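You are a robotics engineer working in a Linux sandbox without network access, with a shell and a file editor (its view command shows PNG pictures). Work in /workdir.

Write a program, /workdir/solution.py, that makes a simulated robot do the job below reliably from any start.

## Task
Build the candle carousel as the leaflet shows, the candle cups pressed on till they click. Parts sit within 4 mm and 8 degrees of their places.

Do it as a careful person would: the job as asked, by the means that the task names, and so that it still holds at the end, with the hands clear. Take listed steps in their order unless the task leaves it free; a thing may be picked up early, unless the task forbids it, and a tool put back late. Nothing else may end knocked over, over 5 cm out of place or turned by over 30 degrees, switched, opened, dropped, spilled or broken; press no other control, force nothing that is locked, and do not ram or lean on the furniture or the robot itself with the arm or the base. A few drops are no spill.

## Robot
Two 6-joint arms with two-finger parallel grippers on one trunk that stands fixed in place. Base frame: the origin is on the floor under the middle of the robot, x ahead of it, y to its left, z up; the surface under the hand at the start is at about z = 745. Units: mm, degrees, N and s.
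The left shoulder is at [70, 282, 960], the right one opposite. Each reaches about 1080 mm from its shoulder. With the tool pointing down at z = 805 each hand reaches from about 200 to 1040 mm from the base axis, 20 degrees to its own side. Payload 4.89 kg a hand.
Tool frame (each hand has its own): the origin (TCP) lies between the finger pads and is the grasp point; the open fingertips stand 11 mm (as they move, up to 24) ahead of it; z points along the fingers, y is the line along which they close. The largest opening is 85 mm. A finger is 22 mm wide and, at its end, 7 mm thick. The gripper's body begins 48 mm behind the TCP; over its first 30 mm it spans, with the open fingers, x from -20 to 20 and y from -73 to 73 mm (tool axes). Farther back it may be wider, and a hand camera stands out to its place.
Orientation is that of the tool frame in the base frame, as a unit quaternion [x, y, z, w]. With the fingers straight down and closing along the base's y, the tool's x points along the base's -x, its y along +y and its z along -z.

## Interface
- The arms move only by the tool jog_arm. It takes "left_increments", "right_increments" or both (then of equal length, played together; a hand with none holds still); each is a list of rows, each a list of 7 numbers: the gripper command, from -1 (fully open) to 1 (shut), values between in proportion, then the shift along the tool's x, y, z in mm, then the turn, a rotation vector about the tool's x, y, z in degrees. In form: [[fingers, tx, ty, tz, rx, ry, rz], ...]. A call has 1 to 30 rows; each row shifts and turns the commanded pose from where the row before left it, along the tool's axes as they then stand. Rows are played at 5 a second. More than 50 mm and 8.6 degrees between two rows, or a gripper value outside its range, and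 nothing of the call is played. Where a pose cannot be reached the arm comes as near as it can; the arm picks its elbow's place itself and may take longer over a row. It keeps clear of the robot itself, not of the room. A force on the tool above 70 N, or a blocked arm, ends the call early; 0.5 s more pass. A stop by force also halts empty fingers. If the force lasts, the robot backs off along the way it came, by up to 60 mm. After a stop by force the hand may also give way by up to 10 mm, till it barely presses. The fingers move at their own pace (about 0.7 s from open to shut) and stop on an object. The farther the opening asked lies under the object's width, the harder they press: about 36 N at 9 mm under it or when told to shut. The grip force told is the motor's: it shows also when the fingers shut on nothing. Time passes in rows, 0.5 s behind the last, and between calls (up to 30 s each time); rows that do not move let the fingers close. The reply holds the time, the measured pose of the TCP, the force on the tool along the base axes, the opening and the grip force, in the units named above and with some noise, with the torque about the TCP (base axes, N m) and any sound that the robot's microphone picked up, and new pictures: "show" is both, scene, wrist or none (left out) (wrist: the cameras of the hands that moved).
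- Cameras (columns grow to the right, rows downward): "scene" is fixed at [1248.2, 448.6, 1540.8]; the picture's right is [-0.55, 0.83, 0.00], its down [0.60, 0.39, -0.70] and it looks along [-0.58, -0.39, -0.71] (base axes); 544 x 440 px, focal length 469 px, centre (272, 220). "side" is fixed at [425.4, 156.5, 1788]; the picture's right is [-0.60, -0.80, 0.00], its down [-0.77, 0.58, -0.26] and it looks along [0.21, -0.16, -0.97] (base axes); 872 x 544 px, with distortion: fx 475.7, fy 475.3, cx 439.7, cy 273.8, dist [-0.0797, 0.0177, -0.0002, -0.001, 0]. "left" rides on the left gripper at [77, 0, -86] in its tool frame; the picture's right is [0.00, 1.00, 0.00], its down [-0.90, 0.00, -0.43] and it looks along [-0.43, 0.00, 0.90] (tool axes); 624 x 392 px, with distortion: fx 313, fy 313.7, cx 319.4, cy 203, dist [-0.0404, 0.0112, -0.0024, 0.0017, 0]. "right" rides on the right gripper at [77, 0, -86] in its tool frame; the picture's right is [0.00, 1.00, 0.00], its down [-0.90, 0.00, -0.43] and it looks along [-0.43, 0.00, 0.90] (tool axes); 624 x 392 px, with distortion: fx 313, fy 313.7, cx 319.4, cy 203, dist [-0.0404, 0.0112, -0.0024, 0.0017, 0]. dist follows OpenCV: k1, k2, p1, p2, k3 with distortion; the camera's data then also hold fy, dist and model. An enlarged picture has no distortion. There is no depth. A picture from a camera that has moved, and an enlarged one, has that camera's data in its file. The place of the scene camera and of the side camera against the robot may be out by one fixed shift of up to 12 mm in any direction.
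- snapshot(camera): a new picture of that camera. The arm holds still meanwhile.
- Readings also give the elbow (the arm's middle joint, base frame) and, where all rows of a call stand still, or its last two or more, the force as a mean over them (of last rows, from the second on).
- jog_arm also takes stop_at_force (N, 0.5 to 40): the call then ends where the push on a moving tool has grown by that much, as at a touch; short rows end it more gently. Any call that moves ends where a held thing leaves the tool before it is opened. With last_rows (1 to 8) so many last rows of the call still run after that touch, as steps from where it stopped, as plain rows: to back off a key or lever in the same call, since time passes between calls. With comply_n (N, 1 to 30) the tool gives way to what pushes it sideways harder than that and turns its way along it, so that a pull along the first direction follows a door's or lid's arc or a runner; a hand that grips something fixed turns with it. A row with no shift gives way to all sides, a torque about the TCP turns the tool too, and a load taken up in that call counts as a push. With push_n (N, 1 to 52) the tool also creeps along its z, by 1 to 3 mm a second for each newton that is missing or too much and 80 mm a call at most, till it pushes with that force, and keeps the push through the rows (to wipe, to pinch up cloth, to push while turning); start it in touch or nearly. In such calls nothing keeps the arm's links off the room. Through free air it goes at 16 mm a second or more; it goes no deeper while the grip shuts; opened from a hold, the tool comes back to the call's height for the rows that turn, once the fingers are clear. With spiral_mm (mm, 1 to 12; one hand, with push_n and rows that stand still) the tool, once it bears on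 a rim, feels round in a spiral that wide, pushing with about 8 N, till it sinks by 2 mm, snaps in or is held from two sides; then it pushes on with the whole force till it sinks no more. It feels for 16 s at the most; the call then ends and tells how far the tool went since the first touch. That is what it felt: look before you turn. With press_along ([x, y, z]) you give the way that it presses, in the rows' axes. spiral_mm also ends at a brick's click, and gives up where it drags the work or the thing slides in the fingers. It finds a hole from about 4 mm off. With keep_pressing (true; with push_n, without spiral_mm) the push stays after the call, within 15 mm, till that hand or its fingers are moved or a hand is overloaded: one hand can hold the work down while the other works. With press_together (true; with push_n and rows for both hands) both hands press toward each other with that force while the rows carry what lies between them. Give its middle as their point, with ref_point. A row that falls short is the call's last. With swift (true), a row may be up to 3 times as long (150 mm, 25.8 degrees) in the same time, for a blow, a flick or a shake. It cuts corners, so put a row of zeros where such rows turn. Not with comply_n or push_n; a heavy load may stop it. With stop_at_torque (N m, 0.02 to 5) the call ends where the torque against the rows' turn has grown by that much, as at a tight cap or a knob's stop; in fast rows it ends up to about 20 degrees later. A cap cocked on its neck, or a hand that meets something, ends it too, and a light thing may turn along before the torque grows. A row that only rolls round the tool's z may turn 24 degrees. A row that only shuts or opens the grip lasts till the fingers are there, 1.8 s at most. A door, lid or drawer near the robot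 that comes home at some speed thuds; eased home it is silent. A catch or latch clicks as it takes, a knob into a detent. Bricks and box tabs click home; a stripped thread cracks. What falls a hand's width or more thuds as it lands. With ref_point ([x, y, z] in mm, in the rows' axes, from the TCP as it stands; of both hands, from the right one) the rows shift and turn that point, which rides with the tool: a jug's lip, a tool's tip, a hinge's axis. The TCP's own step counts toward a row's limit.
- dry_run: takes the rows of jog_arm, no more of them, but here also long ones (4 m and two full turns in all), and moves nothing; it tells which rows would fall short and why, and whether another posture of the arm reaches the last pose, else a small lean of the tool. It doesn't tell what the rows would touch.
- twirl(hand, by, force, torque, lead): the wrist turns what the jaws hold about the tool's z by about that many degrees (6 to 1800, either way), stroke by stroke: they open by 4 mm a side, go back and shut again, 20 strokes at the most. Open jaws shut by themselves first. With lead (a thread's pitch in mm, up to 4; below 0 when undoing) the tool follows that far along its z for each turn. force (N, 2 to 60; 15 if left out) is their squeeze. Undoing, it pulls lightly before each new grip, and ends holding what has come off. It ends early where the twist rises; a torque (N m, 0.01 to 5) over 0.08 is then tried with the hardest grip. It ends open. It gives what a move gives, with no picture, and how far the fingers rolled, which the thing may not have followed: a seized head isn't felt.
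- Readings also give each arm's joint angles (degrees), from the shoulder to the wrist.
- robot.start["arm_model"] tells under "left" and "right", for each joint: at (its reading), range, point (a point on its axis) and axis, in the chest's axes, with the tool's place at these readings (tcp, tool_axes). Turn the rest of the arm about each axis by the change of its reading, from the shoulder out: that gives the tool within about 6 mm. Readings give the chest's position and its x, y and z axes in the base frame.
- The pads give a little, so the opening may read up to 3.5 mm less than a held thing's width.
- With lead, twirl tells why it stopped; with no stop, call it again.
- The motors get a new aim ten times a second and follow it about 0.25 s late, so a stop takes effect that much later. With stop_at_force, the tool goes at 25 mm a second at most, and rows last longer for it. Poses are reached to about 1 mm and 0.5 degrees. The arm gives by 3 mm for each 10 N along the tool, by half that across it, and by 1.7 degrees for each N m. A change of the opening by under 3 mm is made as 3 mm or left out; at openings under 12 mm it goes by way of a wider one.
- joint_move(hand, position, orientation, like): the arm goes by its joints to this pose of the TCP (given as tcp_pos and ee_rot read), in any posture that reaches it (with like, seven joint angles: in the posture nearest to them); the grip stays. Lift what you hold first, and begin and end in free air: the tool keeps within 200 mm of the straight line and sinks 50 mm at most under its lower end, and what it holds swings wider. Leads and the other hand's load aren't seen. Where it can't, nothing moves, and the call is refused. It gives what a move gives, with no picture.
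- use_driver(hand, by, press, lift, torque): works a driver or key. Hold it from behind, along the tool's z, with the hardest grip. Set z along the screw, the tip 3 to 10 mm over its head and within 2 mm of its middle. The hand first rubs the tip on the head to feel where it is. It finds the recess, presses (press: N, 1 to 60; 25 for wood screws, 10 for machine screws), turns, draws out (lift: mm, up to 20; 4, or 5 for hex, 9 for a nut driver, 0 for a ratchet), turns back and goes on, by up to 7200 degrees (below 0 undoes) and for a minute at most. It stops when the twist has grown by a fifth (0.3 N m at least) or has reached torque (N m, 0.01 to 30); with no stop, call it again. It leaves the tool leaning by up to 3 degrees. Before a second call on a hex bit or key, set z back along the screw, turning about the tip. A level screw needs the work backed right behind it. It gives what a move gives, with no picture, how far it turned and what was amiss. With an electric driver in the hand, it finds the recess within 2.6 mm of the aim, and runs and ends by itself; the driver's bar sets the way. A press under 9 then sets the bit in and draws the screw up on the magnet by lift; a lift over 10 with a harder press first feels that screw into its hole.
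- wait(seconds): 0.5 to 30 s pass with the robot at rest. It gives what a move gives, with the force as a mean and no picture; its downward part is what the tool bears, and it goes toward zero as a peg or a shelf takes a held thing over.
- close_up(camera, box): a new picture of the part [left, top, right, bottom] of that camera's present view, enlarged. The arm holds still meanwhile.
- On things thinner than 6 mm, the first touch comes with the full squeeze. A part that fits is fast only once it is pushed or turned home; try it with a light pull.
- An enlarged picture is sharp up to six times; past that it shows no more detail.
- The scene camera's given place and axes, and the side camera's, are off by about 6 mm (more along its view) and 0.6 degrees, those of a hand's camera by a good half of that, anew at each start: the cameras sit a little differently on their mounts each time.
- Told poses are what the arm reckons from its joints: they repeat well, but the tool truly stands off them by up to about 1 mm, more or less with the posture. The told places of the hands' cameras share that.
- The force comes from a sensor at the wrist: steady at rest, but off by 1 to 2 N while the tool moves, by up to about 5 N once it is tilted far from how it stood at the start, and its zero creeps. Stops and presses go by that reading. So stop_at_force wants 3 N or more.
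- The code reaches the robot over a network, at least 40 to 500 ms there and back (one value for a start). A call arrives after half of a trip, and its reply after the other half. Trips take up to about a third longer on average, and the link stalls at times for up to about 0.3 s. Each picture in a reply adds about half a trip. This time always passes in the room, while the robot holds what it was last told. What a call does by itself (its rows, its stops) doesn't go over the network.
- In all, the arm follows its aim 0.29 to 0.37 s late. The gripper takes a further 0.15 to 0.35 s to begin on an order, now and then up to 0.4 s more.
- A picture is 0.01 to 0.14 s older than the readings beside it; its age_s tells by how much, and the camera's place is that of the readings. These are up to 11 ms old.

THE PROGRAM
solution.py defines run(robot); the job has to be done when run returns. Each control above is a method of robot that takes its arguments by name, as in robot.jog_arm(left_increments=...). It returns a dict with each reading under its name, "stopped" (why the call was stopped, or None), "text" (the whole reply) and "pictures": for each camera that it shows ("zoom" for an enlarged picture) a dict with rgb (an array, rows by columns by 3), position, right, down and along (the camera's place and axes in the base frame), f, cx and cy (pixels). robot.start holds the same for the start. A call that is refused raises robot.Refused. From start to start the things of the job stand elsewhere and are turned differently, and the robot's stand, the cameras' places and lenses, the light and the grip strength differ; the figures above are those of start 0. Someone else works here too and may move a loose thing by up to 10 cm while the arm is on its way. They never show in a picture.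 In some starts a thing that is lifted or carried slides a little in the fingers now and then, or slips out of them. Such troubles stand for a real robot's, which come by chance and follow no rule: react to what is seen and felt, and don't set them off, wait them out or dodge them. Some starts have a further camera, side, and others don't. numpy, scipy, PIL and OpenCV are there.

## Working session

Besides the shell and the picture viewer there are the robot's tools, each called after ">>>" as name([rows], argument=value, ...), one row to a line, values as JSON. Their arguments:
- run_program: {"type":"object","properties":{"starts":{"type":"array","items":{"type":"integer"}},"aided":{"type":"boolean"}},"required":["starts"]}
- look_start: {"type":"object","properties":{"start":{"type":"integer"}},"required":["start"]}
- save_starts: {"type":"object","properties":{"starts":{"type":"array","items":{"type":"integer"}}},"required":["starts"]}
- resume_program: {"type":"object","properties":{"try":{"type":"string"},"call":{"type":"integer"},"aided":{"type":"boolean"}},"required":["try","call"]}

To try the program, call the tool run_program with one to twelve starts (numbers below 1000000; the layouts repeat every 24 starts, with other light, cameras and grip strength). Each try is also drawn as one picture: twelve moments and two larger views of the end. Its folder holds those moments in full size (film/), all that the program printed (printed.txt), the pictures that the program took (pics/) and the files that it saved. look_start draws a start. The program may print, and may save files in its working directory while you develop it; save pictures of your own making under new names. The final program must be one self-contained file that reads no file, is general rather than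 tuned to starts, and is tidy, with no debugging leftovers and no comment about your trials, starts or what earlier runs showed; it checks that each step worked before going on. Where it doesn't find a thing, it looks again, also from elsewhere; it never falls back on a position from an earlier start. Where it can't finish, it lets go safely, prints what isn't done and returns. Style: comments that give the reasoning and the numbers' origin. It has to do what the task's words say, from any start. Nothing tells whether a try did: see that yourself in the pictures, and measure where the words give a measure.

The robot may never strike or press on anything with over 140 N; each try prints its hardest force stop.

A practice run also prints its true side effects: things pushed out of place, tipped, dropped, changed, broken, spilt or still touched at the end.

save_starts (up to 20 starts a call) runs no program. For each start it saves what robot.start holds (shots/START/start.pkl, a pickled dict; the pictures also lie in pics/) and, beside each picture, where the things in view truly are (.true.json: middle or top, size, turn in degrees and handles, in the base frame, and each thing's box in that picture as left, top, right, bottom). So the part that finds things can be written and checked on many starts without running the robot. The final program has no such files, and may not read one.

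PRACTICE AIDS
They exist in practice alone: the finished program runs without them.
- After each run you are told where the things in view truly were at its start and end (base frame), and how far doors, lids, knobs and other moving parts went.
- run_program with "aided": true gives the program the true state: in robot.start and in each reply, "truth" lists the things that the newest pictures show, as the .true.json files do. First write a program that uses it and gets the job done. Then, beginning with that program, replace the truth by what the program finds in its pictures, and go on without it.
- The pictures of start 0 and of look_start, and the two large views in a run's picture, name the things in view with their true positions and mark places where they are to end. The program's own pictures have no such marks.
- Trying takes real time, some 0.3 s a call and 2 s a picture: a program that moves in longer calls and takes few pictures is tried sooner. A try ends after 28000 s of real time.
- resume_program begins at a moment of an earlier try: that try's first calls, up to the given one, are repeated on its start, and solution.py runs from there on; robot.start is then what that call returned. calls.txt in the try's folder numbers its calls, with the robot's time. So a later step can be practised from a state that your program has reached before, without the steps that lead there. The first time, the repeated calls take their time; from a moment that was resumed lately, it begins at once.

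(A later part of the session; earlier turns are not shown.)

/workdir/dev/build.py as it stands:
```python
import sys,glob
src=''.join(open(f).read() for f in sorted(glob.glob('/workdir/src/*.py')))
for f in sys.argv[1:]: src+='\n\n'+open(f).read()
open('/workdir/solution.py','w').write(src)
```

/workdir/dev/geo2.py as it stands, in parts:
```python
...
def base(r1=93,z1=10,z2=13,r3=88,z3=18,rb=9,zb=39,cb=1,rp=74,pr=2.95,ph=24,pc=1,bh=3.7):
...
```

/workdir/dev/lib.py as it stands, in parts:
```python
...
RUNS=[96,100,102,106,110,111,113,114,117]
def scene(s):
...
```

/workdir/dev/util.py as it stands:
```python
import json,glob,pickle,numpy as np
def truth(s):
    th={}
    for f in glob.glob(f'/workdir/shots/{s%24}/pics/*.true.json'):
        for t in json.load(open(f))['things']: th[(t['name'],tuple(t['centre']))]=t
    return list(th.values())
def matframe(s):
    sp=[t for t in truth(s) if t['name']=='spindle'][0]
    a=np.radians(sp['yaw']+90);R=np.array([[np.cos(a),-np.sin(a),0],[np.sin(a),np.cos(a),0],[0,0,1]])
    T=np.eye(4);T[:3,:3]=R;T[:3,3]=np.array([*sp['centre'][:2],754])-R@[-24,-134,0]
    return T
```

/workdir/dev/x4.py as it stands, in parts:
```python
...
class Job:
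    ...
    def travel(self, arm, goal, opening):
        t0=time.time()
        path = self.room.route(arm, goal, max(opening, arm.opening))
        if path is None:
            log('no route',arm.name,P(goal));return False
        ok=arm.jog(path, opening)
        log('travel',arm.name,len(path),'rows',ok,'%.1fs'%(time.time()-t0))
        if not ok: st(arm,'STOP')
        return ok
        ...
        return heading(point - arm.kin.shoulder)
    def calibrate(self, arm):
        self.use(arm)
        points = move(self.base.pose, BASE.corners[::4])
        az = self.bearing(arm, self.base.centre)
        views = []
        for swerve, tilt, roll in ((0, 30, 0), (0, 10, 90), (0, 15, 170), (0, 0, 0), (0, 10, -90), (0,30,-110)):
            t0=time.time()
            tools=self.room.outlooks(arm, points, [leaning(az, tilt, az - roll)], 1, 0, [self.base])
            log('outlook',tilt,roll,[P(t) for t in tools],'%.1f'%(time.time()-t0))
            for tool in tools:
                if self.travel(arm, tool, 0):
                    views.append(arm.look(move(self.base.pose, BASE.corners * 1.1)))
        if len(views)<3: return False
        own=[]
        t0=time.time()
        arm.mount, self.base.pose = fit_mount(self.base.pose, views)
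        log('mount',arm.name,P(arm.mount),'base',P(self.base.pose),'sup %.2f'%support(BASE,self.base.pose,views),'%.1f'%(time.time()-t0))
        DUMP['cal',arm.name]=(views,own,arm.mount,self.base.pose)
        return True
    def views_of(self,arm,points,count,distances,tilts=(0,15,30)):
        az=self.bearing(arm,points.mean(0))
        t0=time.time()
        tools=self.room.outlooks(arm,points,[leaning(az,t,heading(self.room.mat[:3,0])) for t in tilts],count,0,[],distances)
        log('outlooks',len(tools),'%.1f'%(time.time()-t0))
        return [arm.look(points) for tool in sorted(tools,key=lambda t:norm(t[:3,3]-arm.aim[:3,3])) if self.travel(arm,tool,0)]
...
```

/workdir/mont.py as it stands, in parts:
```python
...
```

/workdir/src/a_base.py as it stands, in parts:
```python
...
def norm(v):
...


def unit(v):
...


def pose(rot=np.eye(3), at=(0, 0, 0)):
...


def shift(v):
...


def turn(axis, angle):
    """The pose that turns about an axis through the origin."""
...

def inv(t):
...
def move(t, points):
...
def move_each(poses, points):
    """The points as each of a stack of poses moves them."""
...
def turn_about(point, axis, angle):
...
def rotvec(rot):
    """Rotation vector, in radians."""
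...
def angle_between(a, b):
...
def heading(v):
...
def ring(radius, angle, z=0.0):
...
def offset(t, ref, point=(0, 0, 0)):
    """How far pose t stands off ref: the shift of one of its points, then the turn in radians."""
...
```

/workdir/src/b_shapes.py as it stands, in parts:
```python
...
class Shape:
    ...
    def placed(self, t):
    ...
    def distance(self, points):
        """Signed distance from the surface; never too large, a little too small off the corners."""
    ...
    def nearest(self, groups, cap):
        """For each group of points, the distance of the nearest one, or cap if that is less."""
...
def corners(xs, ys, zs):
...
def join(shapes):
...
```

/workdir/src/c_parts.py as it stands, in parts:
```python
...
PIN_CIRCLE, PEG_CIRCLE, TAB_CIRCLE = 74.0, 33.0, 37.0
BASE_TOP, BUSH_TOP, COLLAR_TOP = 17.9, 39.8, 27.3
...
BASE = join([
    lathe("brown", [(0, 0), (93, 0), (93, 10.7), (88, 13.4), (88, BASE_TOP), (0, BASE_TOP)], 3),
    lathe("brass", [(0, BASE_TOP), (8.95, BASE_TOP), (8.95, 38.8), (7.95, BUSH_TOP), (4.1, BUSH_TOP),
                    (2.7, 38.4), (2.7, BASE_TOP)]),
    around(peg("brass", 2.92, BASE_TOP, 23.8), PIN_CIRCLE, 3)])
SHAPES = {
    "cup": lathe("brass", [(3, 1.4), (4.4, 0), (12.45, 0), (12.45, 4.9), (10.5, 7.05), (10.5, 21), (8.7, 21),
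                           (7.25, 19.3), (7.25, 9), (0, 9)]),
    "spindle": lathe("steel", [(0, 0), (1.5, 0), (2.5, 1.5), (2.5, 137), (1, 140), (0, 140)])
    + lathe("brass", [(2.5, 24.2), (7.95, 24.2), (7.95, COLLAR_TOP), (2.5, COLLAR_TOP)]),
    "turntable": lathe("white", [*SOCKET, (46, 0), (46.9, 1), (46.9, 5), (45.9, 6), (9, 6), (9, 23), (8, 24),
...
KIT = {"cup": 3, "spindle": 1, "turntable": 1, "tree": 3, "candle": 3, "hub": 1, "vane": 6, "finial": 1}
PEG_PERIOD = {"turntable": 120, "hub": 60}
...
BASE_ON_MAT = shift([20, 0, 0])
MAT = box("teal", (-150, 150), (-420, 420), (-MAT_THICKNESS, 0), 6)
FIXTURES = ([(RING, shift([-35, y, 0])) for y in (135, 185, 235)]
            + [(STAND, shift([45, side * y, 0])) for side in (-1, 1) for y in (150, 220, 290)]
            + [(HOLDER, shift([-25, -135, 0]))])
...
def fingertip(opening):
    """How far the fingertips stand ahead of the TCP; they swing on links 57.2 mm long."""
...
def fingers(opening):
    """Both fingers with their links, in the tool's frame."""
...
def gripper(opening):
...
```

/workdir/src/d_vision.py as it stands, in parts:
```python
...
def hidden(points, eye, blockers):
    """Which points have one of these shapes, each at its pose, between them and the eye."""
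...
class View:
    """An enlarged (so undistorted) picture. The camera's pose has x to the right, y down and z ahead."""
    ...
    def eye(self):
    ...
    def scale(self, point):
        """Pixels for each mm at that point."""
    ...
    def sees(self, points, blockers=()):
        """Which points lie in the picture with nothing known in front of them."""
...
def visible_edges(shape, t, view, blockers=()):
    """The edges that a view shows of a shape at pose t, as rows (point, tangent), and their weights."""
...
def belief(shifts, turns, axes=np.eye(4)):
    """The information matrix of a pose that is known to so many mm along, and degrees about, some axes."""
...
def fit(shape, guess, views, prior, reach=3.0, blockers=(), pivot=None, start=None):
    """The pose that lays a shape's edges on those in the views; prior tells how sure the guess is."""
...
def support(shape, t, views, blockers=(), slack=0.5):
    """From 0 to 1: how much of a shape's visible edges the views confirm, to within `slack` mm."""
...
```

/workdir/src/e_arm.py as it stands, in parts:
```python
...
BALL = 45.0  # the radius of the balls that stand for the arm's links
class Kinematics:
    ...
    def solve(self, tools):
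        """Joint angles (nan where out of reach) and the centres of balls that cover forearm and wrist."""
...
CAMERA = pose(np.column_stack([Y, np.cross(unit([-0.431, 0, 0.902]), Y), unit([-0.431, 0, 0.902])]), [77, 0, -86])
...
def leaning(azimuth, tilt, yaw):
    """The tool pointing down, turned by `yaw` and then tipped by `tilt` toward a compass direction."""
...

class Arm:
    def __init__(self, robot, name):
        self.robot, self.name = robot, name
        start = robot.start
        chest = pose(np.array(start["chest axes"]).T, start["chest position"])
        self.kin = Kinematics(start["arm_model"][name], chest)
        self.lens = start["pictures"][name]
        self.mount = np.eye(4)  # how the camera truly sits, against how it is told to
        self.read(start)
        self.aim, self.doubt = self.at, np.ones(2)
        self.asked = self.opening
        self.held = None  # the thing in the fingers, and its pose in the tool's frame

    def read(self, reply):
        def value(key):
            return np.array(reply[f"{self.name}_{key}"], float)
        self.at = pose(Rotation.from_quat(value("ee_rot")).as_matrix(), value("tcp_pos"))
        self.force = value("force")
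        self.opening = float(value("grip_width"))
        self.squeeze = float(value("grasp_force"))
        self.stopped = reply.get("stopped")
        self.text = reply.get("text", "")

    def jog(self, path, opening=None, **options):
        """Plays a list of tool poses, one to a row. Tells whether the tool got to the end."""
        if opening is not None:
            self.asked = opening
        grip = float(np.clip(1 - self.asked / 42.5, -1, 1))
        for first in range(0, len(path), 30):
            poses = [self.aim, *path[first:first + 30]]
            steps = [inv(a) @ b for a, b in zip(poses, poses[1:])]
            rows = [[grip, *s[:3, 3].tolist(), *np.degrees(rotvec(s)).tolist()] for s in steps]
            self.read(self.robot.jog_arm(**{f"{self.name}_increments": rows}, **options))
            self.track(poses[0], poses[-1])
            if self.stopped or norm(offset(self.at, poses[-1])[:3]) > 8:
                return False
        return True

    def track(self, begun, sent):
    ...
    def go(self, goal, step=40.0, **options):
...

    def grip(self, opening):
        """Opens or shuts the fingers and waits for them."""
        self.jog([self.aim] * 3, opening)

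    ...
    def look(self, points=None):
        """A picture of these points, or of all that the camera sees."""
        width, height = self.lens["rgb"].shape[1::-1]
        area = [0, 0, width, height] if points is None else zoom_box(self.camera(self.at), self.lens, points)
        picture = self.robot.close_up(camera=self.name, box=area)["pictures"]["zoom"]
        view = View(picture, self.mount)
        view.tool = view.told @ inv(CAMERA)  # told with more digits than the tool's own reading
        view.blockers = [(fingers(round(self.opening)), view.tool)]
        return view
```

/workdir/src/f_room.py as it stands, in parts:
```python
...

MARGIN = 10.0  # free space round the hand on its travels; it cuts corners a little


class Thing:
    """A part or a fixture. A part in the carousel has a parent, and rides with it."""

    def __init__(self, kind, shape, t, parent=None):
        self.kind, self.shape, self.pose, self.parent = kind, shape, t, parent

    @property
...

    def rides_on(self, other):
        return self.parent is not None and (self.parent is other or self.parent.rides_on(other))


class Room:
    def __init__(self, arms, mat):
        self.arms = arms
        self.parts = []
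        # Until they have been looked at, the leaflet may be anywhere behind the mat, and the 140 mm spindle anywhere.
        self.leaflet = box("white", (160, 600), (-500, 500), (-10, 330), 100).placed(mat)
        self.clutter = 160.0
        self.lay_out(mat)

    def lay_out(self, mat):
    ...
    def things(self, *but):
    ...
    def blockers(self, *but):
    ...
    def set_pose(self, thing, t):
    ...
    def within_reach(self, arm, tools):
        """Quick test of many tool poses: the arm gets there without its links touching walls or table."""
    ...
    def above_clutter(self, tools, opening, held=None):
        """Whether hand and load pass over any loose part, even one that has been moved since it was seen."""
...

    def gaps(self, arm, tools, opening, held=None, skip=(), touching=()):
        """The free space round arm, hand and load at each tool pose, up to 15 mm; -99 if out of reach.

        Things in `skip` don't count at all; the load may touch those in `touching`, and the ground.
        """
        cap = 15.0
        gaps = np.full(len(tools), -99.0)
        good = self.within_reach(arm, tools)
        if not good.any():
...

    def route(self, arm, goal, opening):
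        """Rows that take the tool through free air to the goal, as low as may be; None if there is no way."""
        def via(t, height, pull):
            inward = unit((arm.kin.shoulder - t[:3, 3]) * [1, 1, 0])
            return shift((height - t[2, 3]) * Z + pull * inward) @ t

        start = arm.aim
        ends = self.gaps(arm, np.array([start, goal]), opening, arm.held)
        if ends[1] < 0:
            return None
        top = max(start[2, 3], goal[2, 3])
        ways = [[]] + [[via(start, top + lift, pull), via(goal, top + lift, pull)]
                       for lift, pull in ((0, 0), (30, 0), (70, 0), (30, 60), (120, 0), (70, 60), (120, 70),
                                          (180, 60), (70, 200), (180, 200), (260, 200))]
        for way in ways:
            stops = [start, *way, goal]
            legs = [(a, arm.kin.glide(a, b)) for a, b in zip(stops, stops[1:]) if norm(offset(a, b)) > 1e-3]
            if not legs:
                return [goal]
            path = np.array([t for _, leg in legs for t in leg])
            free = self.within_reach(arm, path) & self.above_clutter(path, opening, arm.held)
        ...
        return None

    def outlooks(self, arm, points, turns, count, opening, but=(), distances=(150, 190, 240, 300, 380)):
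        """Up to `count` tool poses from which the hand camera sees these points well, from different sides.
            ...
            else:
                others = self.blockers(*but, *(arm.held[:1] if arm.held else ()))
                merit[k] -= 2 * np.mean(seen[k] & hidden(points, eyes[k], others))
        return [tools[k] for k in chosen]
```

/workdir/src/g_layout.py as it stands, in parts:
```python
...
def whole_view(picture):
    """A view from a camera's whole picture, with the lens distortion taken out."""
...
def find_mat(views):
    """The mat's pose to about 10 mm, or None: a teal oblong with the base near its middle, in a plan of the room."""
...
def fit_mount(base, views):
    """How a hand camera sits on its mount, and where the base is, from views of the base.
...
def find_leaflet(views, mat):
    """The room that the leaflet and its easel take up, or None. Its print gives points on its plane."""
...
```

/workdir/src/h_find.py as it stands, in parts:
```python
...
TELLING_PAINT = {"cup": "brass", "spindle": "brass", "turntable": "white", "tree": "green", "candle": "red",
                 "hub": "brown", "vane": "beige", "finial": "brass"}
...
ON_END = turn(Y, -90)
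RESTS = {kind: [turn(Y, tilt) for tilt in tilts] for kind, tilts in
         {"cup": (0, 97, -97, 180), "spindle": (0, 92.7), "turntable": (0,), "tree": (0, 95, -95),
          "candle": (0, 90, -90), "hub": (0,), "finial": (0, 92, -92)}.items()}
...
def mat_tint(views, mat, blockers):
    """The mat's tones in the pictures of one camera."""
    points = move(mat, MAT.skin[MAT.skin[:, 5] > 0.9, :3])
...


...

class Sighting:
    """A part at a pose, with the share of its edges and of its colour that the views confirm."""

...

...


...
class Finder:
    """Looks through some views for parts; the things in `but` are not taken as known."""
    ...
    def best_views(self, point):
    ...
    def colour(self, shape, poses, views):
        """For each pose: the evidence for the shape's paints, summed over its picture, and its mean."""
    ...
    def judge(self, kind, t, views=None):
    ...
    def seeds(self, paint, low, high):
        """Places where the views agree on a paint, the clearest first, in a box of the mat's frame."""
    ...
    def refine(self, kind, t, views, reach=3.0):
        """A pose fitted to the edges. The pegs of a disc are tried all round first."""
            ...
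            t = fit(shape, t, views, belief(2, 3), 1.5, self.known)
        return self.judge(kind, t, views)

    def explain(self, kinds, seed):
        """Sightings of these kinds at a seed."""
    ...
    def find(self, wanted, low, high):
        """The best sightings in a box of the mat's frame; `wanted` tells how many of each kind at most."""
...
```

```bash
cd /workdir && grep -h -i -E "thud|no longer|slip|left the|gone" runs/*/log.txt runs/*/printed.txt runs/*/calls.txt | cut -c1-300 | head; grep -h "row's line" runs/*/log.txt runs/*/printed.txt | cut -c1-500 | head -3; grep -E "inhand|fit|spin|vs seat|lowered|guard" runs/011_start48/log.txt | cut -c1-150 | head -70
```

```text
over [786.8 -26.4 865. ] F [-0.2  0.4  0.1] w 0.0 sq 33.2 | heard: thud / hardest press of base, trunk or arm so far: 33 N / stops so far: 2 / stopped in row 15 (right hand): the held thing left the tool
lowered [772.7  53.4 809. ] F [0.2 0.5 0.2] w 20.8 sq 40.6 | left joints allow a turn about the tool's z of: [190.0, -150.0] / stopped in row 4 (left hand): the force on the tool changed by as much as was asked; the commanded pose now lies on the row's line, as far along as the tool got
lowered [810.4  -5.  901.9] F [-0.3 -0.6  0.8] w 4.8 sq 37.6 | right joints allow a turn about the tool's z of: [150.0, -190.0] / stopped in row 11 (right hand): the force on the tool changed by as much as was asked; the commanded pose now lies on the row's line, as far along as the tool got
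fit tree [ 796.41 -388.31  753.5 ] [ 0.03  0.07 -0.09] sup 0.75
inhand tree d [-0.06 -0.51 -0.12 -0.03 -0.17 -0.  ] sup 0.79
spin turntable [809.96  -6.73 800.37] [-0.07 -1.28 98.99] sup 0.11
inhand tree d [-0.25  0.02 -0.22 -0.05 -0.11 -0.  ] sup 0.80
lowered [783.6 -28.3 834. ] F [-0.6 -0.6  0.1] w 0.0 sq 33.0 | hardest press of base, trunk or arm so far: 33 N / stops so far: 2
   part vs seat [ 0.17 -0.61 -8.38  0.07  0.07 -0.15]
guard 12 [783.4 -27.4 828. ] F [0.  0.5 1.4] w 0.0 sq 33.2 | hardest press of base, trunk or arm so far: 33 N / stops so far: 2 / stopped in row 8 (ri
   part vs seat [  0.27   0.55 -14.37   0.47  -0.39  -0.15]
guard 5 [783.8 -28.  828. ] F [0.1 0.5 0.9] w 0.0 sq 33.2 | hardest press of base, trunk or arm so far: 33 N / stops so far: 2 / stopped in row 5 (rig
   part vs seat [  0.6   -0.07 -14.37   0.43  -0.28  -0.04]
   truth spindle [808.0, -6.0, 842.0] -84.0 1
fit hub [ 648.46 -321.05  753.72] [-0.04  0.08 28.77] sup 0.84
inhand hub d [-0.26 -0.78 -0.11  0.09  0.16 -0.49] sup 0.88
spindle [809.4   -7.39 768.51] [-0.19 -0.72 -0.  ] 0.9549743667195763
inhand hub d [0.25 0.11 0.04 0.04 0.22 0.1 ] sup 0.84
lowered [807.6  -5.6 926.8] F [-0.7 -0.9  1.1] w 20.0 sq 40.7 | hardest press of base, trunk or arm so far: 33 N / stops so far: 2 / stopped in row 10
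   part vs seat [ 0.78  0.93  3.1   0.03 -0.01 -0.07]
guard 12 [808.   -5.9 926.8] F [ 0.1 -0.5  0.8] w 20.0 sq 40.8 | hardest press of base, trunk or arm so far: 33 N / stops so far: 2 / stopped in row 6
   part vs seat [ 1.32  0.7   3.1   0.15 -0.24 -0.07]
guard 5 [807.3  -6.  926.6] F [-0.6 -0.3  0.4] w 20.0 sq 40.9 | hardest press of base, trunk or arm so far: 33 N / stops so far: 2 / stopped in row 5 
   part vs seat [ 0.35  0.53  2.9   0.03  0.22 -0.07]
   truth spindle [808.0, -5.0, 842.0] -84.0 1
fit vane [ 861.95 -277.98  757.41] [-19.83  21.33 -56.17] sup 0.96
inhand vane d [-0.23  0.57 -0.44  0.03  0.72  0.94] sup 0.14
spin hub [807.5   -6.48 893.53] [-0.11  0.   86.2 ] sup 1.00
inhand vane d [-0.26  1.03  0.22 -0.   -0.48  1.71] sup 0.22
lowered [788.4 -37.8 957.3] F [-0.5 -0.3 -0.3] w 0.0 sq 32.1 | hardest press of base, trunk or arm so far: 33 N / stops so far: 2
   part vs seat [-0.19  0.36 -8.74  0.25  0.2   0.06]
guard 12 [788.7 -37.8 942.4] F [-0.8 -1.2  0.2] w 0.0 sq 32.9 | hardest press of base, trunk or arm so far: 33 N / stops so far: 2
   part vs seat [  0.11   0.36 -23.64   0.25   0.2    0.06]
guard 5 [787.9 -37.1 929.9] F [-0.3 -1.   0.1] w 0.0 sq 33.1 | hardest press of base, trunk or arm so far: 33 N / stops so far: 2
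   part vs seat [ -0.69   1.06 -36.14   0.25   0.2    0.06]
   truth spindle [810.0, -5.0, 842.0] -83.0 1
fit finial [ 886.33 -167.19  753.29] [-0.12  0.21  1.55] sup 0.97
inhand finial d [-0.18 -0.39 -0.09  0.22  0.17 -0.01] sup 0.91
spin hub [810.34  -5.27 892.55] [-1.06 -0.67 89.72] sup 0.54
inhand finial d [-0.46 -0.61 -0.09  0.08 -0.2  -0.  ] sup 0.79
lowered [808.7  -4.4 944. ] F [-0.5 -0.2  1.3] w 17.6 sq 41.1 | hardest press of base, trunk or arm so far: 33 N / stops so far: 2 / stopped in row 7 
   part vs seat [ 0.19 -0.08  0.86 -0.04 -0.18  0.23]
guard 12 [809.2  -4.  943.9] F [-0.3 -0.4  1.7] w 17.6 sq 40.9 | hardest press of base, trunk or arm so far: 33 N / stops so far: 2 / stopped in row 6
   part vs seat [ 0.8   0.37  0.76  0.07 -0.41  0.23]
guard 5 [808.1  -4.1 944. ] F [-0.5 -0.5  0.4] w 17.6 sq 40.5 | hardest press of base, trunk or arm so far: 33 N / stops so far: 2 / stopped in row 5 
   part vs seat [-0.52  0.22  0.86 -0.04  0.05  0.23]
   truth spindle [809.0, -4.0, 842.0] -83.0 1
spin hub [809.31  -5.02 894.02] [-1.06  0.1  90.92] sup 0.77
```

```bash
cd /workdir && grep -A6 "fit vane" runs/011_start48/log.txt | cut -c1-330;  grep -A8 "fit tree" runs/011_start48/log.txt | cut -c1-230; grep -E "fit vane" -A6 runs/010_start48/log.txt | cut -c1-200; cat runs/011_start48/printed.txt | tail -30 | cut -c1-400
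```

```text
fit vane [ 861.95 -277.98  757.41] [-19.83  21.33 -56.17] sup 0.96
at grasp [ 878.8 -274.3  823.9] F [-1.  -0.1  0.2] w 21.6 sq 0.0 | right hand out of reach, approached as far as the arm can: r / hardest press of base, trunk or arm so far: 33 N / stops so far: 2
shut [ 878.8 -274.3  823.9] F [-1.  -0.2 -0.2] w 0.0 sq 33.0 | hardest press of base, trunk or arm so far: 33 N / stops so far: 2
inhand vane d [-0.23  0.57 -0.44  0.03  0.72  0.94] sup 0.14
spin hub [807.5   -6.48 893.53] [-0.11  0.   86.2 ] sup 1.00
inhand vane d [-0.26  1.03  0.22 -0.   -0.48  1.71] sup 0.22
over [788.3 -38.2 981.9] F [ 0.  -0.4 -0.7] w 0.0 sq 33.0 | hardest press of base, trunk or arm so far: 33 N / stops so far: 2
fit tree [ 796.41 -388.31  753.5 ] [ 0.03  0.07 -0.09] sup 0.75
at grasp [ 796.6 -388.3  790.5] F [-0.3 -0.5  0. ] w 34.5 sq 0.1 | hardest press of base, trunk or arm so far: 33 N / stops so far: 2
shut [ 796.5 -388.3  790.5] F [-0.2 -0.4  0.4] w 21.6 sq 41.0 | hardest press of base, trunk or arm so far: 33 N / stops so far: 2
lifted [ 796.1 -388.4  870.7] F [-0.2  0.  -0.4] w 21.6 sq 41.1 | hardest press of base, trunk or arm so far: 33 N / stops so far: 2
inhand tree d [-0.06 -0.51 -0.12 -0.03 -0.17 -0.  ] sup 0.79
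spin turntable [809.96  -6.73 800.37] [-0.07 -1.28 98.99] sup 0.11
inhand tree d [-0.25  0.02 -0.22 -0.05 -0.11 -0.  ] sup 0.80
over [786.8 -26.4 865. ] F [-0.2  0.4  0.1] w 0.0 sq 33.2 | heard: thud / hardest press of base, trunk or arm so far: 33 N / stops so far: 2 / stopped in row 15 (right hand): the held thing left the tool
lowered [783.6 -28.3 834. ] F [-0.6 -0.6  0.1] w 0.0 sq 33.0 | hardest press of base, trunk or arm so far: 33 N / stops so far: 2
```

```bash
cd /workdir && python3 - <<'E'
import re
def sub(f,a,b):
    s=open(f).read();assert s.count(a)==1,(f,a,s.count(a));open(f,'w').write(s.replace(a,b))
f='src/e_arm.py'
sub(f,'''        self.read(start)
''','''        self.bias = np.zeros(3)  # added to this arm's told places, so that both arms agree on where things are
        self.tint = np.zeros(3)
        self.read(start)
''')
sub(f,'''value("tcp_pos"))''','''value("tcp_pos") + self.bias)''')
sub(f,'''        self.squeeze = float(value("grasp_force"))
''','')
sub(f,'''        view = View(picture, self.mount)
        view.tool = view.told @ inv(CAMERA)  # told with more digits than the tool's own reading
        view.blockers = [(fingers(round(self.opening)), view.tool)]
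        return view''','''        view = View({**picture, "position": picture["position"] + self.bias}, self.mount)
        view.tool = view.told @ inv(CAMERA)  # told with more digits than the tool's own reading
        view.tint = self.tint
        view.blockers = [(fingers(round(self.opening)), view.tool)]
        if self.held:
            view.blockers.append((self.held[0].shape, view.tool @ self.held[1]))
        return view''')
f='src/f_room.py'
sub(f,'''    def __init__(self, kind, shape, t, parent=None):
        self.kind, self.shape, self.pose, self.parent = kind, shape, t, parent
''','''    def __init__(self, kind, shape, t):
        self.kind, self.shape, self.pose = kind, shape, t
        self.parent = self.seat = None
        self.tries = 0
''')
sub(f,'''    def rides_on(self, other):''','''    def outline(self, margin=0.0):
        """A few points round the thing, for a camera to aim at."""
        points = self.shape.corners[::len(self.shape.corners) // 40 + 1]
        return move(self.pose, points + margin * unit(points - self.shape.middle))

    def touches(self, other):
        return self.shape.nearest(move(inv(self.pose) @ other.pose, other.shape.points)[None], 2)[0] < 2

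    def rides_on(self, other):''')
s=open(f).read()
a=s.index('    def gaps(');b=s.index('    def route(')
s=s[:a]+'''    def gaps(self, arm, tools, opening, held=None, things=None, touching=()):
        """The free space round arm, hand and load at each tool pose, up to 15 mm; -99 if out of reach.

        things: what to keep clear of, if not all. The load may touch the ground and those in `touching`.
        """
        cap = 15.0
        gaps = np.full(len(tools), -99.0)
        good = self.within_reach(arm, tools)
        if not good.any():
            return gaps
        tools = tools[good]
        hand = gripper(round(opening))
        outline = move_each(tools, np.vstack([hand.points[::3], hand.corners]))
        balls = arm.kin.solve(tools)[1]
        found = [self.ground.nearest(outline, cap) + GROUND_GRACE]
        found += [shape.nearest(outline, cap) for shape in (self.walls, self.leaflet)]
        if held:
            found.append(self.leaflet.nearest(move_each(tools @ held[1], held[0].shape.corners), cap) + MARGIN / 2)
        for other in self.arms:
            if other is not arm:
                theirs = np.vstack([other.kin.solve(other.at[None])[1][0], move(other.at, hand.corners)])
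                mine = np.concatenate([balls, move_each(tools, hand.corners)], 1)
                found.append(norm(mine[:, :, None] - theirs).min((1, 2)) - 2 * BALL - MARGIN)
        back = np.linalg.inv(tools)
        for thing in self.things() if things is None else things:
            size, centre = thing.shape.radius + cap, thing.centre
            if norm(balls - centre).min() < size + BALL:
                found.append(thing.shape.nearest(move(inv(thing.pose), balls), cap + BALL) - BALL)
            bodies = [(hand, back)]
            if held and thing not in touching:
                bodies.append((held[0].shape, inv(held[1]) @ back))
            for body, frames in bodies:
                near = body.nearest(move_each(frames, centre[None]), size) < size
                if near.any():
                    found.append(np.full(len(tools), cap))
                    found[-1][near] = body.nearest(move_each(frames[near] @ thing.pose, thing.shape.points), cap)
        gaps[good] = np.min(found, 0)
        return gaps

    def shaft(self, arm, tool, way, opening, things, held=None, touching=()):
        """The straight move from a tool pose into free air, and the tightest gap on it (-99 if there is none)."""
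        moves = np.r_[0, 3, 6, np.arange(10, 220, 10)][:, None] * way
        tools = np.array([shift(m) @ tool for m in moves])
        high = self.above_clutter(tools, opening, held)
        tightest = np.inf
        for first, last in ((0, 4), (4, 11), (11, 17), (17, len(moves))):
            for k, gap in enumerate(self.gaps(arm, tools[first:last], opening, held, things, touching), first):
                tightest = min(tightest, gap)
                if tightest < TIGHTEST:
                    return moves[k], -99.0
                if high[k] and gap >= MARGIN and self.gaps(arm, tools[k:k + 1], opening, held, touching)[0] >= MARGIN:
                    return moves[k], tightest
        return moves[-1], -99.0

'''+s[b:]
s=s.replace('''MARGIN = 10.0  # free space round the hand on its travels; it cuts corners a little
''','''MARGIN = 10.0  # free space round the hand on its travels; it cuts corners a little
TIGHTEST = 1.5  # the least gap on slow moves: places are known to about 1 mm
GROUND_GRACE = 1.5  # A fingertip that brushes the mat upsets nothing, so gaps to the ground count as this much wider.
''')
s=s.replace("        self.parts = []\n","        self.parts = []  # the base and the parts that are known, but for one in a hand\n")
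s=s.replace("others = self.blockers(*but, *(arm.held[:1] if arm.held else ()))\n                merit[k] -= 2 * np.mean(seen[k] & hidden(points, eyes[k], others))","merit[k] -= 2 * np.mean(seen[k] & hidden(points, eyes[k], self.blockers(*but)))")
open(f,'w').write(s)
f='src/h_find.py'
sub(f,'"cup": (0, 97, -97, 180)','"cup": (0, 30, -30, 97, -97, 180)')
E
cat > src/i_plan.py <<'E'


# ---------------------------------------------------------------------------------------------
# Choosing a grasp that serves both to take a part and to put it somewhere.
# ---------------------------------------------------------------------------------------------

# The turns about its z axis that leave a part as it was; round parts are tried every 15 degrees.
SPINS = {kind: np.arange(0, 360, {**PEG_PERIOD, "vane": 360}.get(kind, 15)) for kind in KIT}
# The widest stretch of a round part that the pads can get at: its diameter, and from and to which height.
BANDS = {"cup": (21, 7.5, 21), "spindle": (5, 30, 137), "turntable": (18, 6, 23), "tree": (21.8, 12, 20),
         "candle": (13.8, 1, 46), "hub": (19.8, 6, 23.5), "finial": (18, 0.7, 11)}


class Grasp:
    """hold: the part's pose in the tool's frame. Grasps of a family differ only in where the pads lie."""

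    def __init__(self, hold, width, opening, cost=0.0, family=0):
        self.hold, self.width, self.opening, self.cost, self.family = hold, width, opening, cost, family


def grip_sites(kind):
    """Rows (frame with y along the line of closing, width, the points that pads can bear on, pitches)."""
    if kind == "vane":  # The sides of the block; or its top and bottom, if it lies on its side.
        return [(shift(7.5 * Z) @ turn(X, roll) @ turn(Z, side), width,
                 np.array(corners(np.arange(-7, 7.1), [0], np.arange(-half, half + 0.1))), range(-180, 180, 15))
                for roll, width, half in ((0, 11.1, 7), (90, 15, 5)) for side in (0, 180)]
    width, low, high = BANDS[kind]
    line = np.array(corners([0], [0], np.arange(low, high + 0.1)))
    steepest = 45 if kind in PEG_PERIOD else 90
    return [(np.eye(4), width, line, range(-steepest, steepest + 1, 15))]


def pad_places(points, width, patch, rot):
    """A few ways to lay the pads on a patch at one pitch, as (shift in the tool's frame, cost).

    The cost falls as the pads cover more. Besides the best way, there are those that
    give up some of it to keep the fingertips back from whatever the part lies on.
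    """
    tip, patch, points = fingertip(width), move(rot, patch), move(rot, points)
    shifts = np.array(corners(np.arange(-10 - patch[:, 0].max(), 10 - patch[:, 0].min()), [0],
                              tip - np.arange(patch[:, 2].min() + 2, patch[:, 2].max() + 12)))
    shifts = shifts[::len(shifts) // 1500 + 1]
    x, _, z = (patch + shifts[:, None]).transpose(2, 0, 1)
    covered = np.clip(np.minimum.reduce([11 - np.abs(x), tip - 0.5 - z, z - tip + 38]) / 3, 0, 1)
    size = covered.sum(1) ** (0.5 if len(patch) > 120 else 1)
    costs = 12 / np.clip(size, 1, 22) + 0.04 * np.abs(np.sum(covered * x, 1) / (covered.sum(1) + 1e-6))
    # Nothing that stands out beyond the patch may lie under a pad, and nothing may reach the palm.
    proud = points[np.abs(np.abs(points[:, 1]) - width / 2 - 8.5) < 8]
    x, _, z = (proud + shifts[:, None]).transpose(2, 0, 1)
    costs[np.any((np.abs(x) < 12) & (z < tip + 1), 1) | (size < 4.5)] = np.inf
    x, _, z = (points[::5] + shifts[:, None]).transpose(2, 0, 1)
    costs[np.any((np.abs(x) < 26) & (z < -40), 1)] = np.inf
    ahead = [side for side in move(rot, [X, -X, Z, -Z]) if side[2] > 0.1]
    chosen = {int(np.argmin(costs - weight * shifts @ side)) for side in ahead for weight in (0.01, 0.08, 0.2, 0.5)}
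    return [(shifts[k], costs[k]) for k in sorted(chosen) if np.isfinite(costs[k])]


@functools.lru_cache(None)
def grasps(kind):
    """All grasps of a kind of part. At no pitch the fingers come straight down on it."""
    shape, found, family = SHAPES[kind], [], 0
    for frame, width, patch, pitches in grip_sites(kind):
        for pitch, spin in itertools.product(pitches, range(0, PEG_PERIOD.get(kind, 15), 15)):
            family += 1
            rot, own = turn(Y, 180 + pitch), turn(Z, spin) @ inv(frame)
            # A cup is pressed on hard; under that load a leaning arm gives way sideways.
            steep = (pitch / 20) ** 2 if kind == "cup" else 0.4 * min(abs(pitch) / 45, 1.5) ** 2
            for at, cost in pad_places(move(own, shape.points), width, patch, rot):
                hold = shift(at) @ rot @ own
                for opening in (round(width + 13), round(width + 7)):
                    if gripper(opening).distance(move(hold, shape.points)).min() > 1:
                        found.append(Grasp(hold, width, opening, cost + steep, family))
    return found


def crowding(gaps):
    """The cost of working with so little room."""
    return np.where(gaps < TIGHTEST, np.inf, np.maximum(6.5 - gaps, 0) ** 2 / 12)


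class Stance:
    """A tool pose with a part at a target, and the straight moves from there into free air, loaded and open."""

    def __init__(self, grasp, target, tool, lift, retreat):
        self.grasp, self.target, self.tool, self.lift, self.retreat = grasp, target, tool, lift, retreat


class Stances:
    """For each grasp, the tool poses that have a part at any of some targets, and their costs.

    Costs start from what is quick to tell and only rise, so the slow tests are run on the cheapest alone.
    """

    def __init__(self, room, arm, part, options, targets, penalties=0.0, wanted=True):
        self.room, self.arm, self.part, self.options = room, arm, part, options
        self.spins = len(SPINS[part.kind])
        self.poses = np.array([t @ turn(Z, a) for t in targets for a in SPINS[part.kind]])
        self.tools = self.poses @ np.array([inv(g.hold) for g in options])[:, None]
        good = (self.tools[..., 2, 2] < 0.05) & np.reshape(wanted, (-1, 1))
        good[good] = room.within_reach(arm, self.tools[good])
        self.gaps = np.full(good.shape, -99.0)
        for opening in {g.opening for g in options}:
            some = good & [[g.opening == opening] for g in options]
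            self.gaps[some] = room.ground.nearest(move_each(self.tools[some], gripper(opening).corners), 6) + GROUND_GRACE
        self.gaps = np.minimum(self.gaps, [[(g.opening - g.width) / 2] for g in options])
        # An upright tool, a bent elbow and a wrist near its middle leave the most room for corrections.
        q = arm.kin.solve(self.tools[good])[0]
        self.costs = np.full(good.shape, np.inf)
        self.costs[good] = (0.3 * (angle_between(self.tools[good][:, :3, 2], -Z) / 45) ** 2 + np.maximum(35 - q[:, 2], 0) / 20
                            + 0.3 * np.abs(q[:, 5]) / 180 + np.maximum(np.abs(q[:, 5]) - 160, 0) / 10
                            + np.maximum(np.abs(q[:, 4] - 90) - 50, 0) / 20)
        self.costs += np.repeat(np.broadcast_to(penalties, len(targets)), self.spins)
        self.totals = self.costs + crowding(self.gaps)
        self.tested, self.found = np.zeros(good.shape, bool), {}

    def settle(self, g):
        """The cheapest stance with one grasp if it has passed all tests; else runs the next test and gives None."""
        room, arm, part, grasp = self.room, self.arm, self.part, self.options[g]
        k = int(self.totals[g].argmin())
        if (g, k) in self.found:
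            return self.found[g, k]
        others = room.things(part)
        if not self.tested[g, k]:
            some = [i for i in np.argsort(self.totals[g]) if np.isfinite(self.totals[g, i]) and not self.tested[g, i]][:10]
            self.tested[g, some] = True
            gap = room.gaps(arm, self.tools[g, some], grasp.opening, things=others)
        else:
            some, tool, there = k, self.tools[g, k], Thing(part.kind, part.shape, self.poses[k])
            lift, gap = room.shaft(arm, tool, Z, grasp.width, others, (part, grasp.hold), [t for t in others if there.touches(t)])
            retreat, open_gap = None, -99.0
            # Open fingers leave in the plane of their pads: as steeply as that allows, or else backward.
            for way in (unit(Z - tool[2, 1] * tool[:3, 1]), -tool[:3, 2]):
                if gap >= TIGHTEST > open_gap:
                    retreat, open_gap = room.shaft(arm, tool, way, grasp.opening, others + [there])
            gap = min(gap, open_gap)
            self.found[g, k] = Stance(grasp, k // self.spins, tool, lift, retreat)
        self.gaps[g, some] = np.minimum(self.gaps[g, some], gap)
        self.totals[g] = self.costs[g] + crowding(self.gaps[g])
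        return None


def cheapest(ends, limit=np.inf):
    """The cost and the stances of the best grasp for all these ends of a move, or None if it is over the limit."""
    options = ends[0].options
    own, families = np.array([g.cost for g in options]), np.array([g.family for g in options])
    weary = np.zeros(len(options))
    for _ in range(700):
        totals = own + sum(end.totals.min(1) for end in ends)
        g = int(np.argmin(np.where(totals < limit, totals + weary, np.inf)))
        if not totals[g] < limit:
            break
        stances = list(itertools.takewhile(bool, (end.settle(g) for end in ends)))
        if len(stances) == len(ends):
            return totals[g], stances
        # Like grasps fail alike, so others get their turn first.
        weary[families == families[g]] += 0.03
    return None


def plan_move(room, part, targets, penalties, handicaps):
    """(arm, stance for taking, stance for putting) to get a part to one of the targets, or None."""
    options, t = grasps(part.kind), part.pose
    if part.kind not in (*PEG_PERIOD, "vane"):
        t = t @ turn(Z, heading(t[2, :3]))  # One of the spins then has the fingers close level.
    best, limit = None, np.inf
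    for arm, handicap in sorted(handicaps.items(), key=lambda item: item[1]):
        takes = Stances(room, arm, part, options, [t])
        puts = Stances(room, arm, part, options, targets, penalties, np.isfinite(takes.totals).any(1))
        result = cheapest([takes, puts], limit - handicap)
        if result:
            best, limit = (arm, *result[1]), result[0] + handicap
    return best


def lay_bys(room, part, rest, base):
    """Poses in which to put a part down on free spots of the mat for a new grasp, and their costs."""
    grid = move(room.mat, corners(np.arange(-120, 81, 20), np.arange(-380, 381, 20), [0]))
    taken = np.vstack([move(thing.pose, thing.shape.points[::7]) for thing in room.things(part)])
    free = np.array([norm(taken[:, :2] - spot[:2]).min() for spot in grid])
    away = norm(grid - base.pose[:3, 3])
    costs = np.maximum(75 - free, 0) / 20 + np.abs(away - 200) / 100
    costs[(free < norm(move(rest, part.shape.corners - part.shape.middle)[:, :2]).max() + 8) | (away < 150)] = np.inf
    yaws = np.arange(0, 360, 30) if part.kind in (*PEG_PERIOD, "vane") or rest[2, 2] < 0.9 else [0]
    lying = shift(-move(rest, part.shape.middle) * [1, 1, 0] - move(rest, part.shape.corners)[:, 2].min() * Z) @ rest
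    poses, penalties = [], []
    while np.isfinite(costs).any() and len(poses) < 8 * len(yaws):
        spot, cost = grid[costs.argmin()], costs.min()
        costs[norm(grid - spot) < 70] = np.inf
        for yaw in yaws:
            poses.append(shift(spot) @ turn(Z, yaw) @ lying)
            # The next grasp comes from the part's top, which had best lean toward the robot.
            penalties.append(cost + 2 * (1 + np.dot(poses[-1][:2, 2], unit(spot[:2]))))
    return poses, penalties
E
cat > dev/t11.py <<'E'
from lib import *
for k in KIT:
    t0=time.time();G=grasps(k);print(k,len(G),len({g.family for g in G}),'%.1fs'%(time.time()-t0))
    for g in sorted(G,key=lambda g:g.cost)[:3:2]:
        tip=move(inv(g.hold),[0,0,fingertip(g.width)]);print('    ',g.cost.round(2),tip,inv(g.hold)[:3,2],g.opening)
E
cd dev && python3 t11.py
```

```text
cup 126 13 0.1s
     1.04 [-0.   0.   7.5] [-0.  0. -1.] 34
     1.6 [-0.   0.  11.5] [-0.  0. -1.] 34
spindle 174 13 0.2s
     0.55 [ -0.   0. 113.] [-0.  0. -1.] 18
     0.59 [  4.2    0.   107.07] [ 0.26  0.   -0.97] 18
turntable 619 56 1.2s
     0.83 [-0.  0.  7.] [-0.  0. -1.] 31
     0.83 [-0.  0.  7.] [-0.  0. -1.] 25
tree 160 13 0.1s
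     1.33 [-0.  0.  8.] [-0.  0. -1.] 35
     1.36 [-0.  0.  9.] [-0.  0. -1.] 35
candle 172 13 0.1s
     0.55 [-0.  0. 22.] [-0.  0. -1.] 27
     0.59 [ 4.24  0.   16.08] [ 0.26  0.   -0.97] 27
hub 324 28 0.7s
     0.83 [-0.  0.  7.] [-0.  0. -1.] 33
     0.83 [-0.  0.  7.] [-0.  0. -1.] 33
vane 1162 86 1.2s
     0.8 [-0.   0.  -2.5] [-0.  0. -1.] 24
     0.8 [ 0.  -0.  -2.5] [ 0. -0. -1.] 24
finial 166 13 0.0s
     1.09 [-0.   0.  -3.3] [-0.  0. -1.] 31
     1.15 [-2.66  0.   -3.08] [-0.26  0.   -0.97] 31
```

```bash
cd /workdir && python3 - <<'E'
def sub(f,a,b):
    s=open(f).read();assert s.count(a)==1,(f,a,s.count(a));open(f,'w').write(s.replace(a,b))
f='src/i_plan.py'
sub(f,'''    def __init__(self, hold, width, opening, cost=0.0, family=0):
        self.hold, self.width, self.opening, self.cost, self.family = hold, width, opening, cost, family
''','''    def __init__(self, hold, width, opening, cost=0.0, family=0):
        self.hold, self.width, self.opening, self.cost, self.family = hold, width, opening, cost, family
        self.pitch = angle_between(hold[:3, 2], -Z)
''')
sub(f,'''            # A cup is pressed on hard; under that load a leaning arm gives way sideways.
            steep = (pitch / 20) ** 2 if kind == "cup" else 0.4 * min(abs(pitch) / 45, 1.5) ** 2
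''','''            steep = 0.4 * min(abs(pitch) / 45, 1.5) ** 2
''')
sub(f,'''def plan_move(room, part, targets, penalties, handicaps):''','''def plan_move(room, part, options, targets, penalties, handicaps):''')
sub(f,"    options, t = grasps(part.kind), part.pose\n","    t = part.pose\n")
f='src/e_arm.py'
sub(f,'''class Arm:
''','''class Setback(Exception):
    """Something went otherwise than planned. near: where a part may have gone astray."""

    def __init__(self, text, near=None):
        super().__init__(text)
        self.near = near


class Arm:
''')
sub(f,'''        self.held = None  # the thing in the fingers, and its pose in the tool's frame
''','''        self.held = None  # the thing in the fingers, and its pose in the tool's frame
        self.grasp = None  # the grasp that it was taken with
        self.way_out = None  # while the hand is in among things: the pose in free air that it can go straight to
''')
sub(f,'''            if self.stopped or norm(offset(self.at, poses[-1])[:3]) > 8:
                return False
        return True
''','''            # The pads give by up to 3.5 mm, so a smaller opening than that means empty fingers.
            if self.held and ("left the tool" in self.text or self.opening < self.grasp.width - 3.7):
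                lost, self.held = self.held[0], None
                raise Setback(f"a {lost.kind} has slipped out of the fingers", self.at[:3, 3])
            if self.stopped or norm(offset(self.at, poses[-1])[:3]) > 8:
                return False
        return True
''')
sub(f,'''    def grip(self, opening):''','''    def creep(self, goal, force=8.0, step=5.0):
        """A slow move that ends at a touch. Tells whether the tool got to the goal."""
        return self.go(goal, step, stop_at_force=force)

    def withdraw(self):
        """Leaves a tight place the way that was found to be free."""
        goal, self.way_out = self.way_out, None
        if goal is not None and not (self.creep(goal, 15) or self.creep(goal, 25)):
            self.way_out = goal
            raise Setback("the hand is caught on its way out")

    def grip(self, opening):''')
f='src/h_find.py'
sub(f,'''        return self.judge(kind, t, views)

    def explain''','''        if kind == "vane" and reach > 2:
            t = right_side_up(t, views, self.known)
        return self.judge(kind, t, views)

    def explain''')
sub(f,'''class Sighting:''','''FLIP = shift(15 * Z) @ turn(X, 180)


def right_side_up(t, views, blockers):
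    """A vane's pose, or the one that has it upside down if close views agree better with that."""
    shape = SHAPES["vane"]
    views = [view for view in views if view.scale(t[:3, 3]) > 3]
    if not views:
        return t
    poses = [fit(shape, guess, views, belief(1, 2), 1.2, blockers) for guess in (t, t @ FLIP)]
    return max(poses, key=lambda t: support(shape, t, views, blockers, 0.25) + 0.01 * t[2, 2])


class Sighting:''')
E
cat > src/j_bench.py <<'E'


# ---------------------------------------------------------------------------------------------
# Looking round the bench, and keeping the room's model true to it.
# ---------------------------------------------------------------------------------------------

# In the leaflet's order: what each kind goes on, its seats there, and how far it slides to get home.
SEATS = {"cup": ("base", [shift(ring(PIN_CIRCLE, a, BASE_TOP)) for a in (0, 120, 240)], 6),
         "spindle": ("base", [shift(BASE_TOP * Z)], BUSH_TOP - BASE_TOP),
         "turntable": ("spindle", [shift(COLLAR_TOP * Z) @ turn(Z, 60)], 140 - COLLAR_TOP),
         "tree": ("turntable", [shift(ring(PEG_CIRCLE, a, 6)) for a in (0, 120, 240)], 9),
         "candle": ("cup", [shift(9 * Z)], 12),
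         "hub": ("spindle", [shift(122 * Z) @ turn(Z, 30)], 18),
         "vane": ("hub", [turn(Z, a) @ shift([TAB_CIRCLE, 0, 6]) for a in range(0, 360, 60)], 12),
         "finial": ("hub", [shift(24 * Z)], 8)}
WORKTOP = np.array([(-195, -530, -5), (260, 500, 160)])  # where parts can lie within reach, in the mat's frame


class Impasse(Exception):
    """The job cannot be finished."""


def seat_pose(kind, parent, seat):
    return parent.pose @ SEATS[kind][1][seat]


def first_sight(robot, arms):
    """The mat's pose from the first pictures; failing that, from new ones with the hands higher and tipped outward."""
    pictures = robot.start["pictures"]
    for _ in range(3):
        views = {name: whole_view(picture) for name, picture in pictures.items()}
        mat = find_mat(list(views.values()))
        if mat is not None:
            return fit(MAT + BASE.placed(BASE_ON_MAT), mat, [views[arm.name] for arm in arms],
                       belief((10, 10, 1), (0.1, 0.1, 1.5)), 15)
        for arm in arms:
            arm.go(shift(40 * Z) @ arm.aim @ turn(Y, -8))
        pictures = {name: robot.snapshot(camera=name)["pictures"][name] for name in pictures}
    raise Impasse("the mat with the kit is nowhere to be seen")


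class Bench:
    """Only one arm is out over the mat at a time; the other one waits, drawn back."""

    def __init__(self, robot):
        self.arms = [Arm(robot, name) for name in ("left", "right")]
        self.room = Room(self.arms, first_sight(robot, self.arms))
        self.base = Thing("base", BASE, self.room.mat @ BASE_ON_MAT)
        self.room.parts.append(self.base)
        self.ready, self.active = [], None  # the arms whose cameras are calibrated, and the one that is out
        self.random = np.random.default_rng(2)

    # Getting about

    def travel(self, arm, goal, opening=None):
        """Takes the tool through free air to the goal. Tells whether there was a way."""
        arm.withdraw()
        path = self.room.route(arm, goal, max(opening or 0, arm.opening))
        if path and not arm.jog(path, opening):
            raise Setback(f"the {arm.name} arm was stopped on its way", arm.at[:3, 3])
        return bool(path)

    def park(self, arm):
        toward = heading(self.room.mat[:3, 3] - arm.kin.shoulder)
        for reach, part, height in itertools.product((370, 430, 500), (0.3, 0.6, 1), (1080, 1020)):
            place = arm.kin.shoulder * [1, 1, 0] + ring(reach, part * toward, height)
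            if self.travel(arm, shift(place) @ leaning(0, 0, part * toward), 0):
                return

    def use(self, arm):
        if self.active not in (None, arm):
            self.park(self.active)
        self.active = arm

    def arm_for(self, point, loyalty=80.0):
        """The nearer arm; the one that is out stays at work unless it is that much farther off."""
        if self.active and self.active.held:
            return self.active
        return min(self.ready, key=lambda arm: norm(point - arm.kin.shoulder) - loyalty * (arm is self.active))

    def views_of(self, arm, points, count, but=(), turns=None, **options):
        """Pictures of these points from different sides."""
        self.use(arm)
        arm.withdraw()
        toward = heading(points.mean(0) - arm.kin.shoulder)
        turns = turns or [leaning(toward, tilt, toward) for tilt in (10, 0, 30)]
        tools = self.room.outlooks(arm, points, turns, count, arm.opening, but, **options)
        tools.sort(key=lambda tool: norm(tool[:3, 3] - arm.aim[:3, 3]))
        return [arm.look(points) for tool in tools if self.travel(arm, tool)]

    # Getting started

    def calibrate(self, arm):
        """Learns how a hand's camera sits, with the hand turned and tipped every way over the base."""
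        toward, views = heading(self.base.centre - arm.kin.shoulder), []
        for tilt, roll in ((30, 0), (10, 90), (15, 170), (0, 0), (10, -90), (30, -110)):
            views += self.views_of(arm, self.base.outline(9), 1, [self.base], [leaning(toward, tilt, toward - roll)])
        if len(views) < 3:
            return
        mount, base = fit_mount(self.base.pose, views)
        if support(BASE, base, views) < 0.55:
            self.find_base(views)
            return
        if not self.ready:
            self.base.pose = base
            self.room.lay_out(shift((base[2, 3] - self.room.mat[2, 3]) * Z) @ self.room.mat)
        arm.mount, arm.tint = mount, mat_tint(views, self.room.mat, self.room.blockers())
        if norm(self.base.pose[:3, 3] - base[:3, 3]) < 3:  # Any more than that, and the base has been moved.
            arm.bias = self.base.pose[:3, 3] - base[:3, 3]
        else:
            self.base.pose = base
        self.ready.append(arm)

    def get_bearings(self):
        for arm in self.arms:
            self.park(arm)
        for arm in self.arms * 2:
            if arm not in self.ready and norm(self.base.centre - arm.kin.shoulder) < 1060:
                self.calibrate(arm)
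        if not self.ready:
            raise Impasse("no hand camera gets a clear view of the base")
        mat = self.room.mat
        behind = move(mat, corners(np.linspace(180, 400, 3), np.linspace(-300, 300, 5), (0, 220)))
        for arm in self.ready[::-1]:
            turns = [leaning(heading(behind.mean(0) - arm.kin.shoulder), tilt, heading(mat[:3, 0])) for tilt in (30, 15)]
            leaflet = find_leaflet(self.views_of(arm, behind, 3, turns=turns, distances=(450, 550)), mat)
            if leaflet:
                self.room.leaflet = leaflet
                break
        views = self.sweep()
        whole = join([MAT] + [shape.placed(t) for shape, t in FIXTURES])
        self.room.lay_out(fit(whole, mat, views, belief((5, 5, 0.02), (0.01, 0.01, 1)), 8, [(BASE, self.base.pose)]))
        # The spindle has too little colour to be found by it, so its holder is the first place to look.
        self.room.parts.append(Thing("spindle", SHAPES["spindle"], self.room.mat @ FIXTURES[-1][1]))
        self.review(views, *WORKTOP, self.room.parts[-1])
        if not self.missing().get("spindle"):
            self.room.clutter = SHAPES["candle"].high[2] + 6

    # Loose parts

    def loose(self, kind=None):
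        return [p for p in self.room.parts if p is not self.base and not p.parent and kind in (None, p.kind)]

    def missing(self):
        """How many of each kind are unaccounted for."""
        known = [p.kind for p in self.room.parts] + [arm.held[0].kind for arm in self.arms if arm.held]
        return {kind: n - known.count(kind) for kind, n in KIT.items() if n > known.count(kind)}

    def sweep(self, jitter=0.0):
        """Pictures of the whole worktop, two of each of twelve overlapping tiles."""
        mat, views = self.room.mat, []
        tile = np.array(corners(np.linspace(-85, 85, 4), np.linspace(-140, 140, 4), (0, 30)))
        tiles = [move(mat, tile + [x, y, 0] + jitter * self.random.uniform(-1, 1, 3) * [1, 1, 0])
                 for y in (-390, -140, 110, 360) for x in (-130, 10, 150)]
        for arm in sorted(self.ready, key=lambda arm: arm is not self.active):
            for points in tiles:
                if self.arm_for(points.mean(0), 0) is arm:
                    toward = heading(points.mean(0) - arm.kin.shoulder)
                    turns = [leaning(toward, tilt, heading(mat[:3, 0])) for tilt in (0, 15, 30)]
                    views += self.views_of(arm, points, 2, turns=turns, distances=(300, 380))
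        return views

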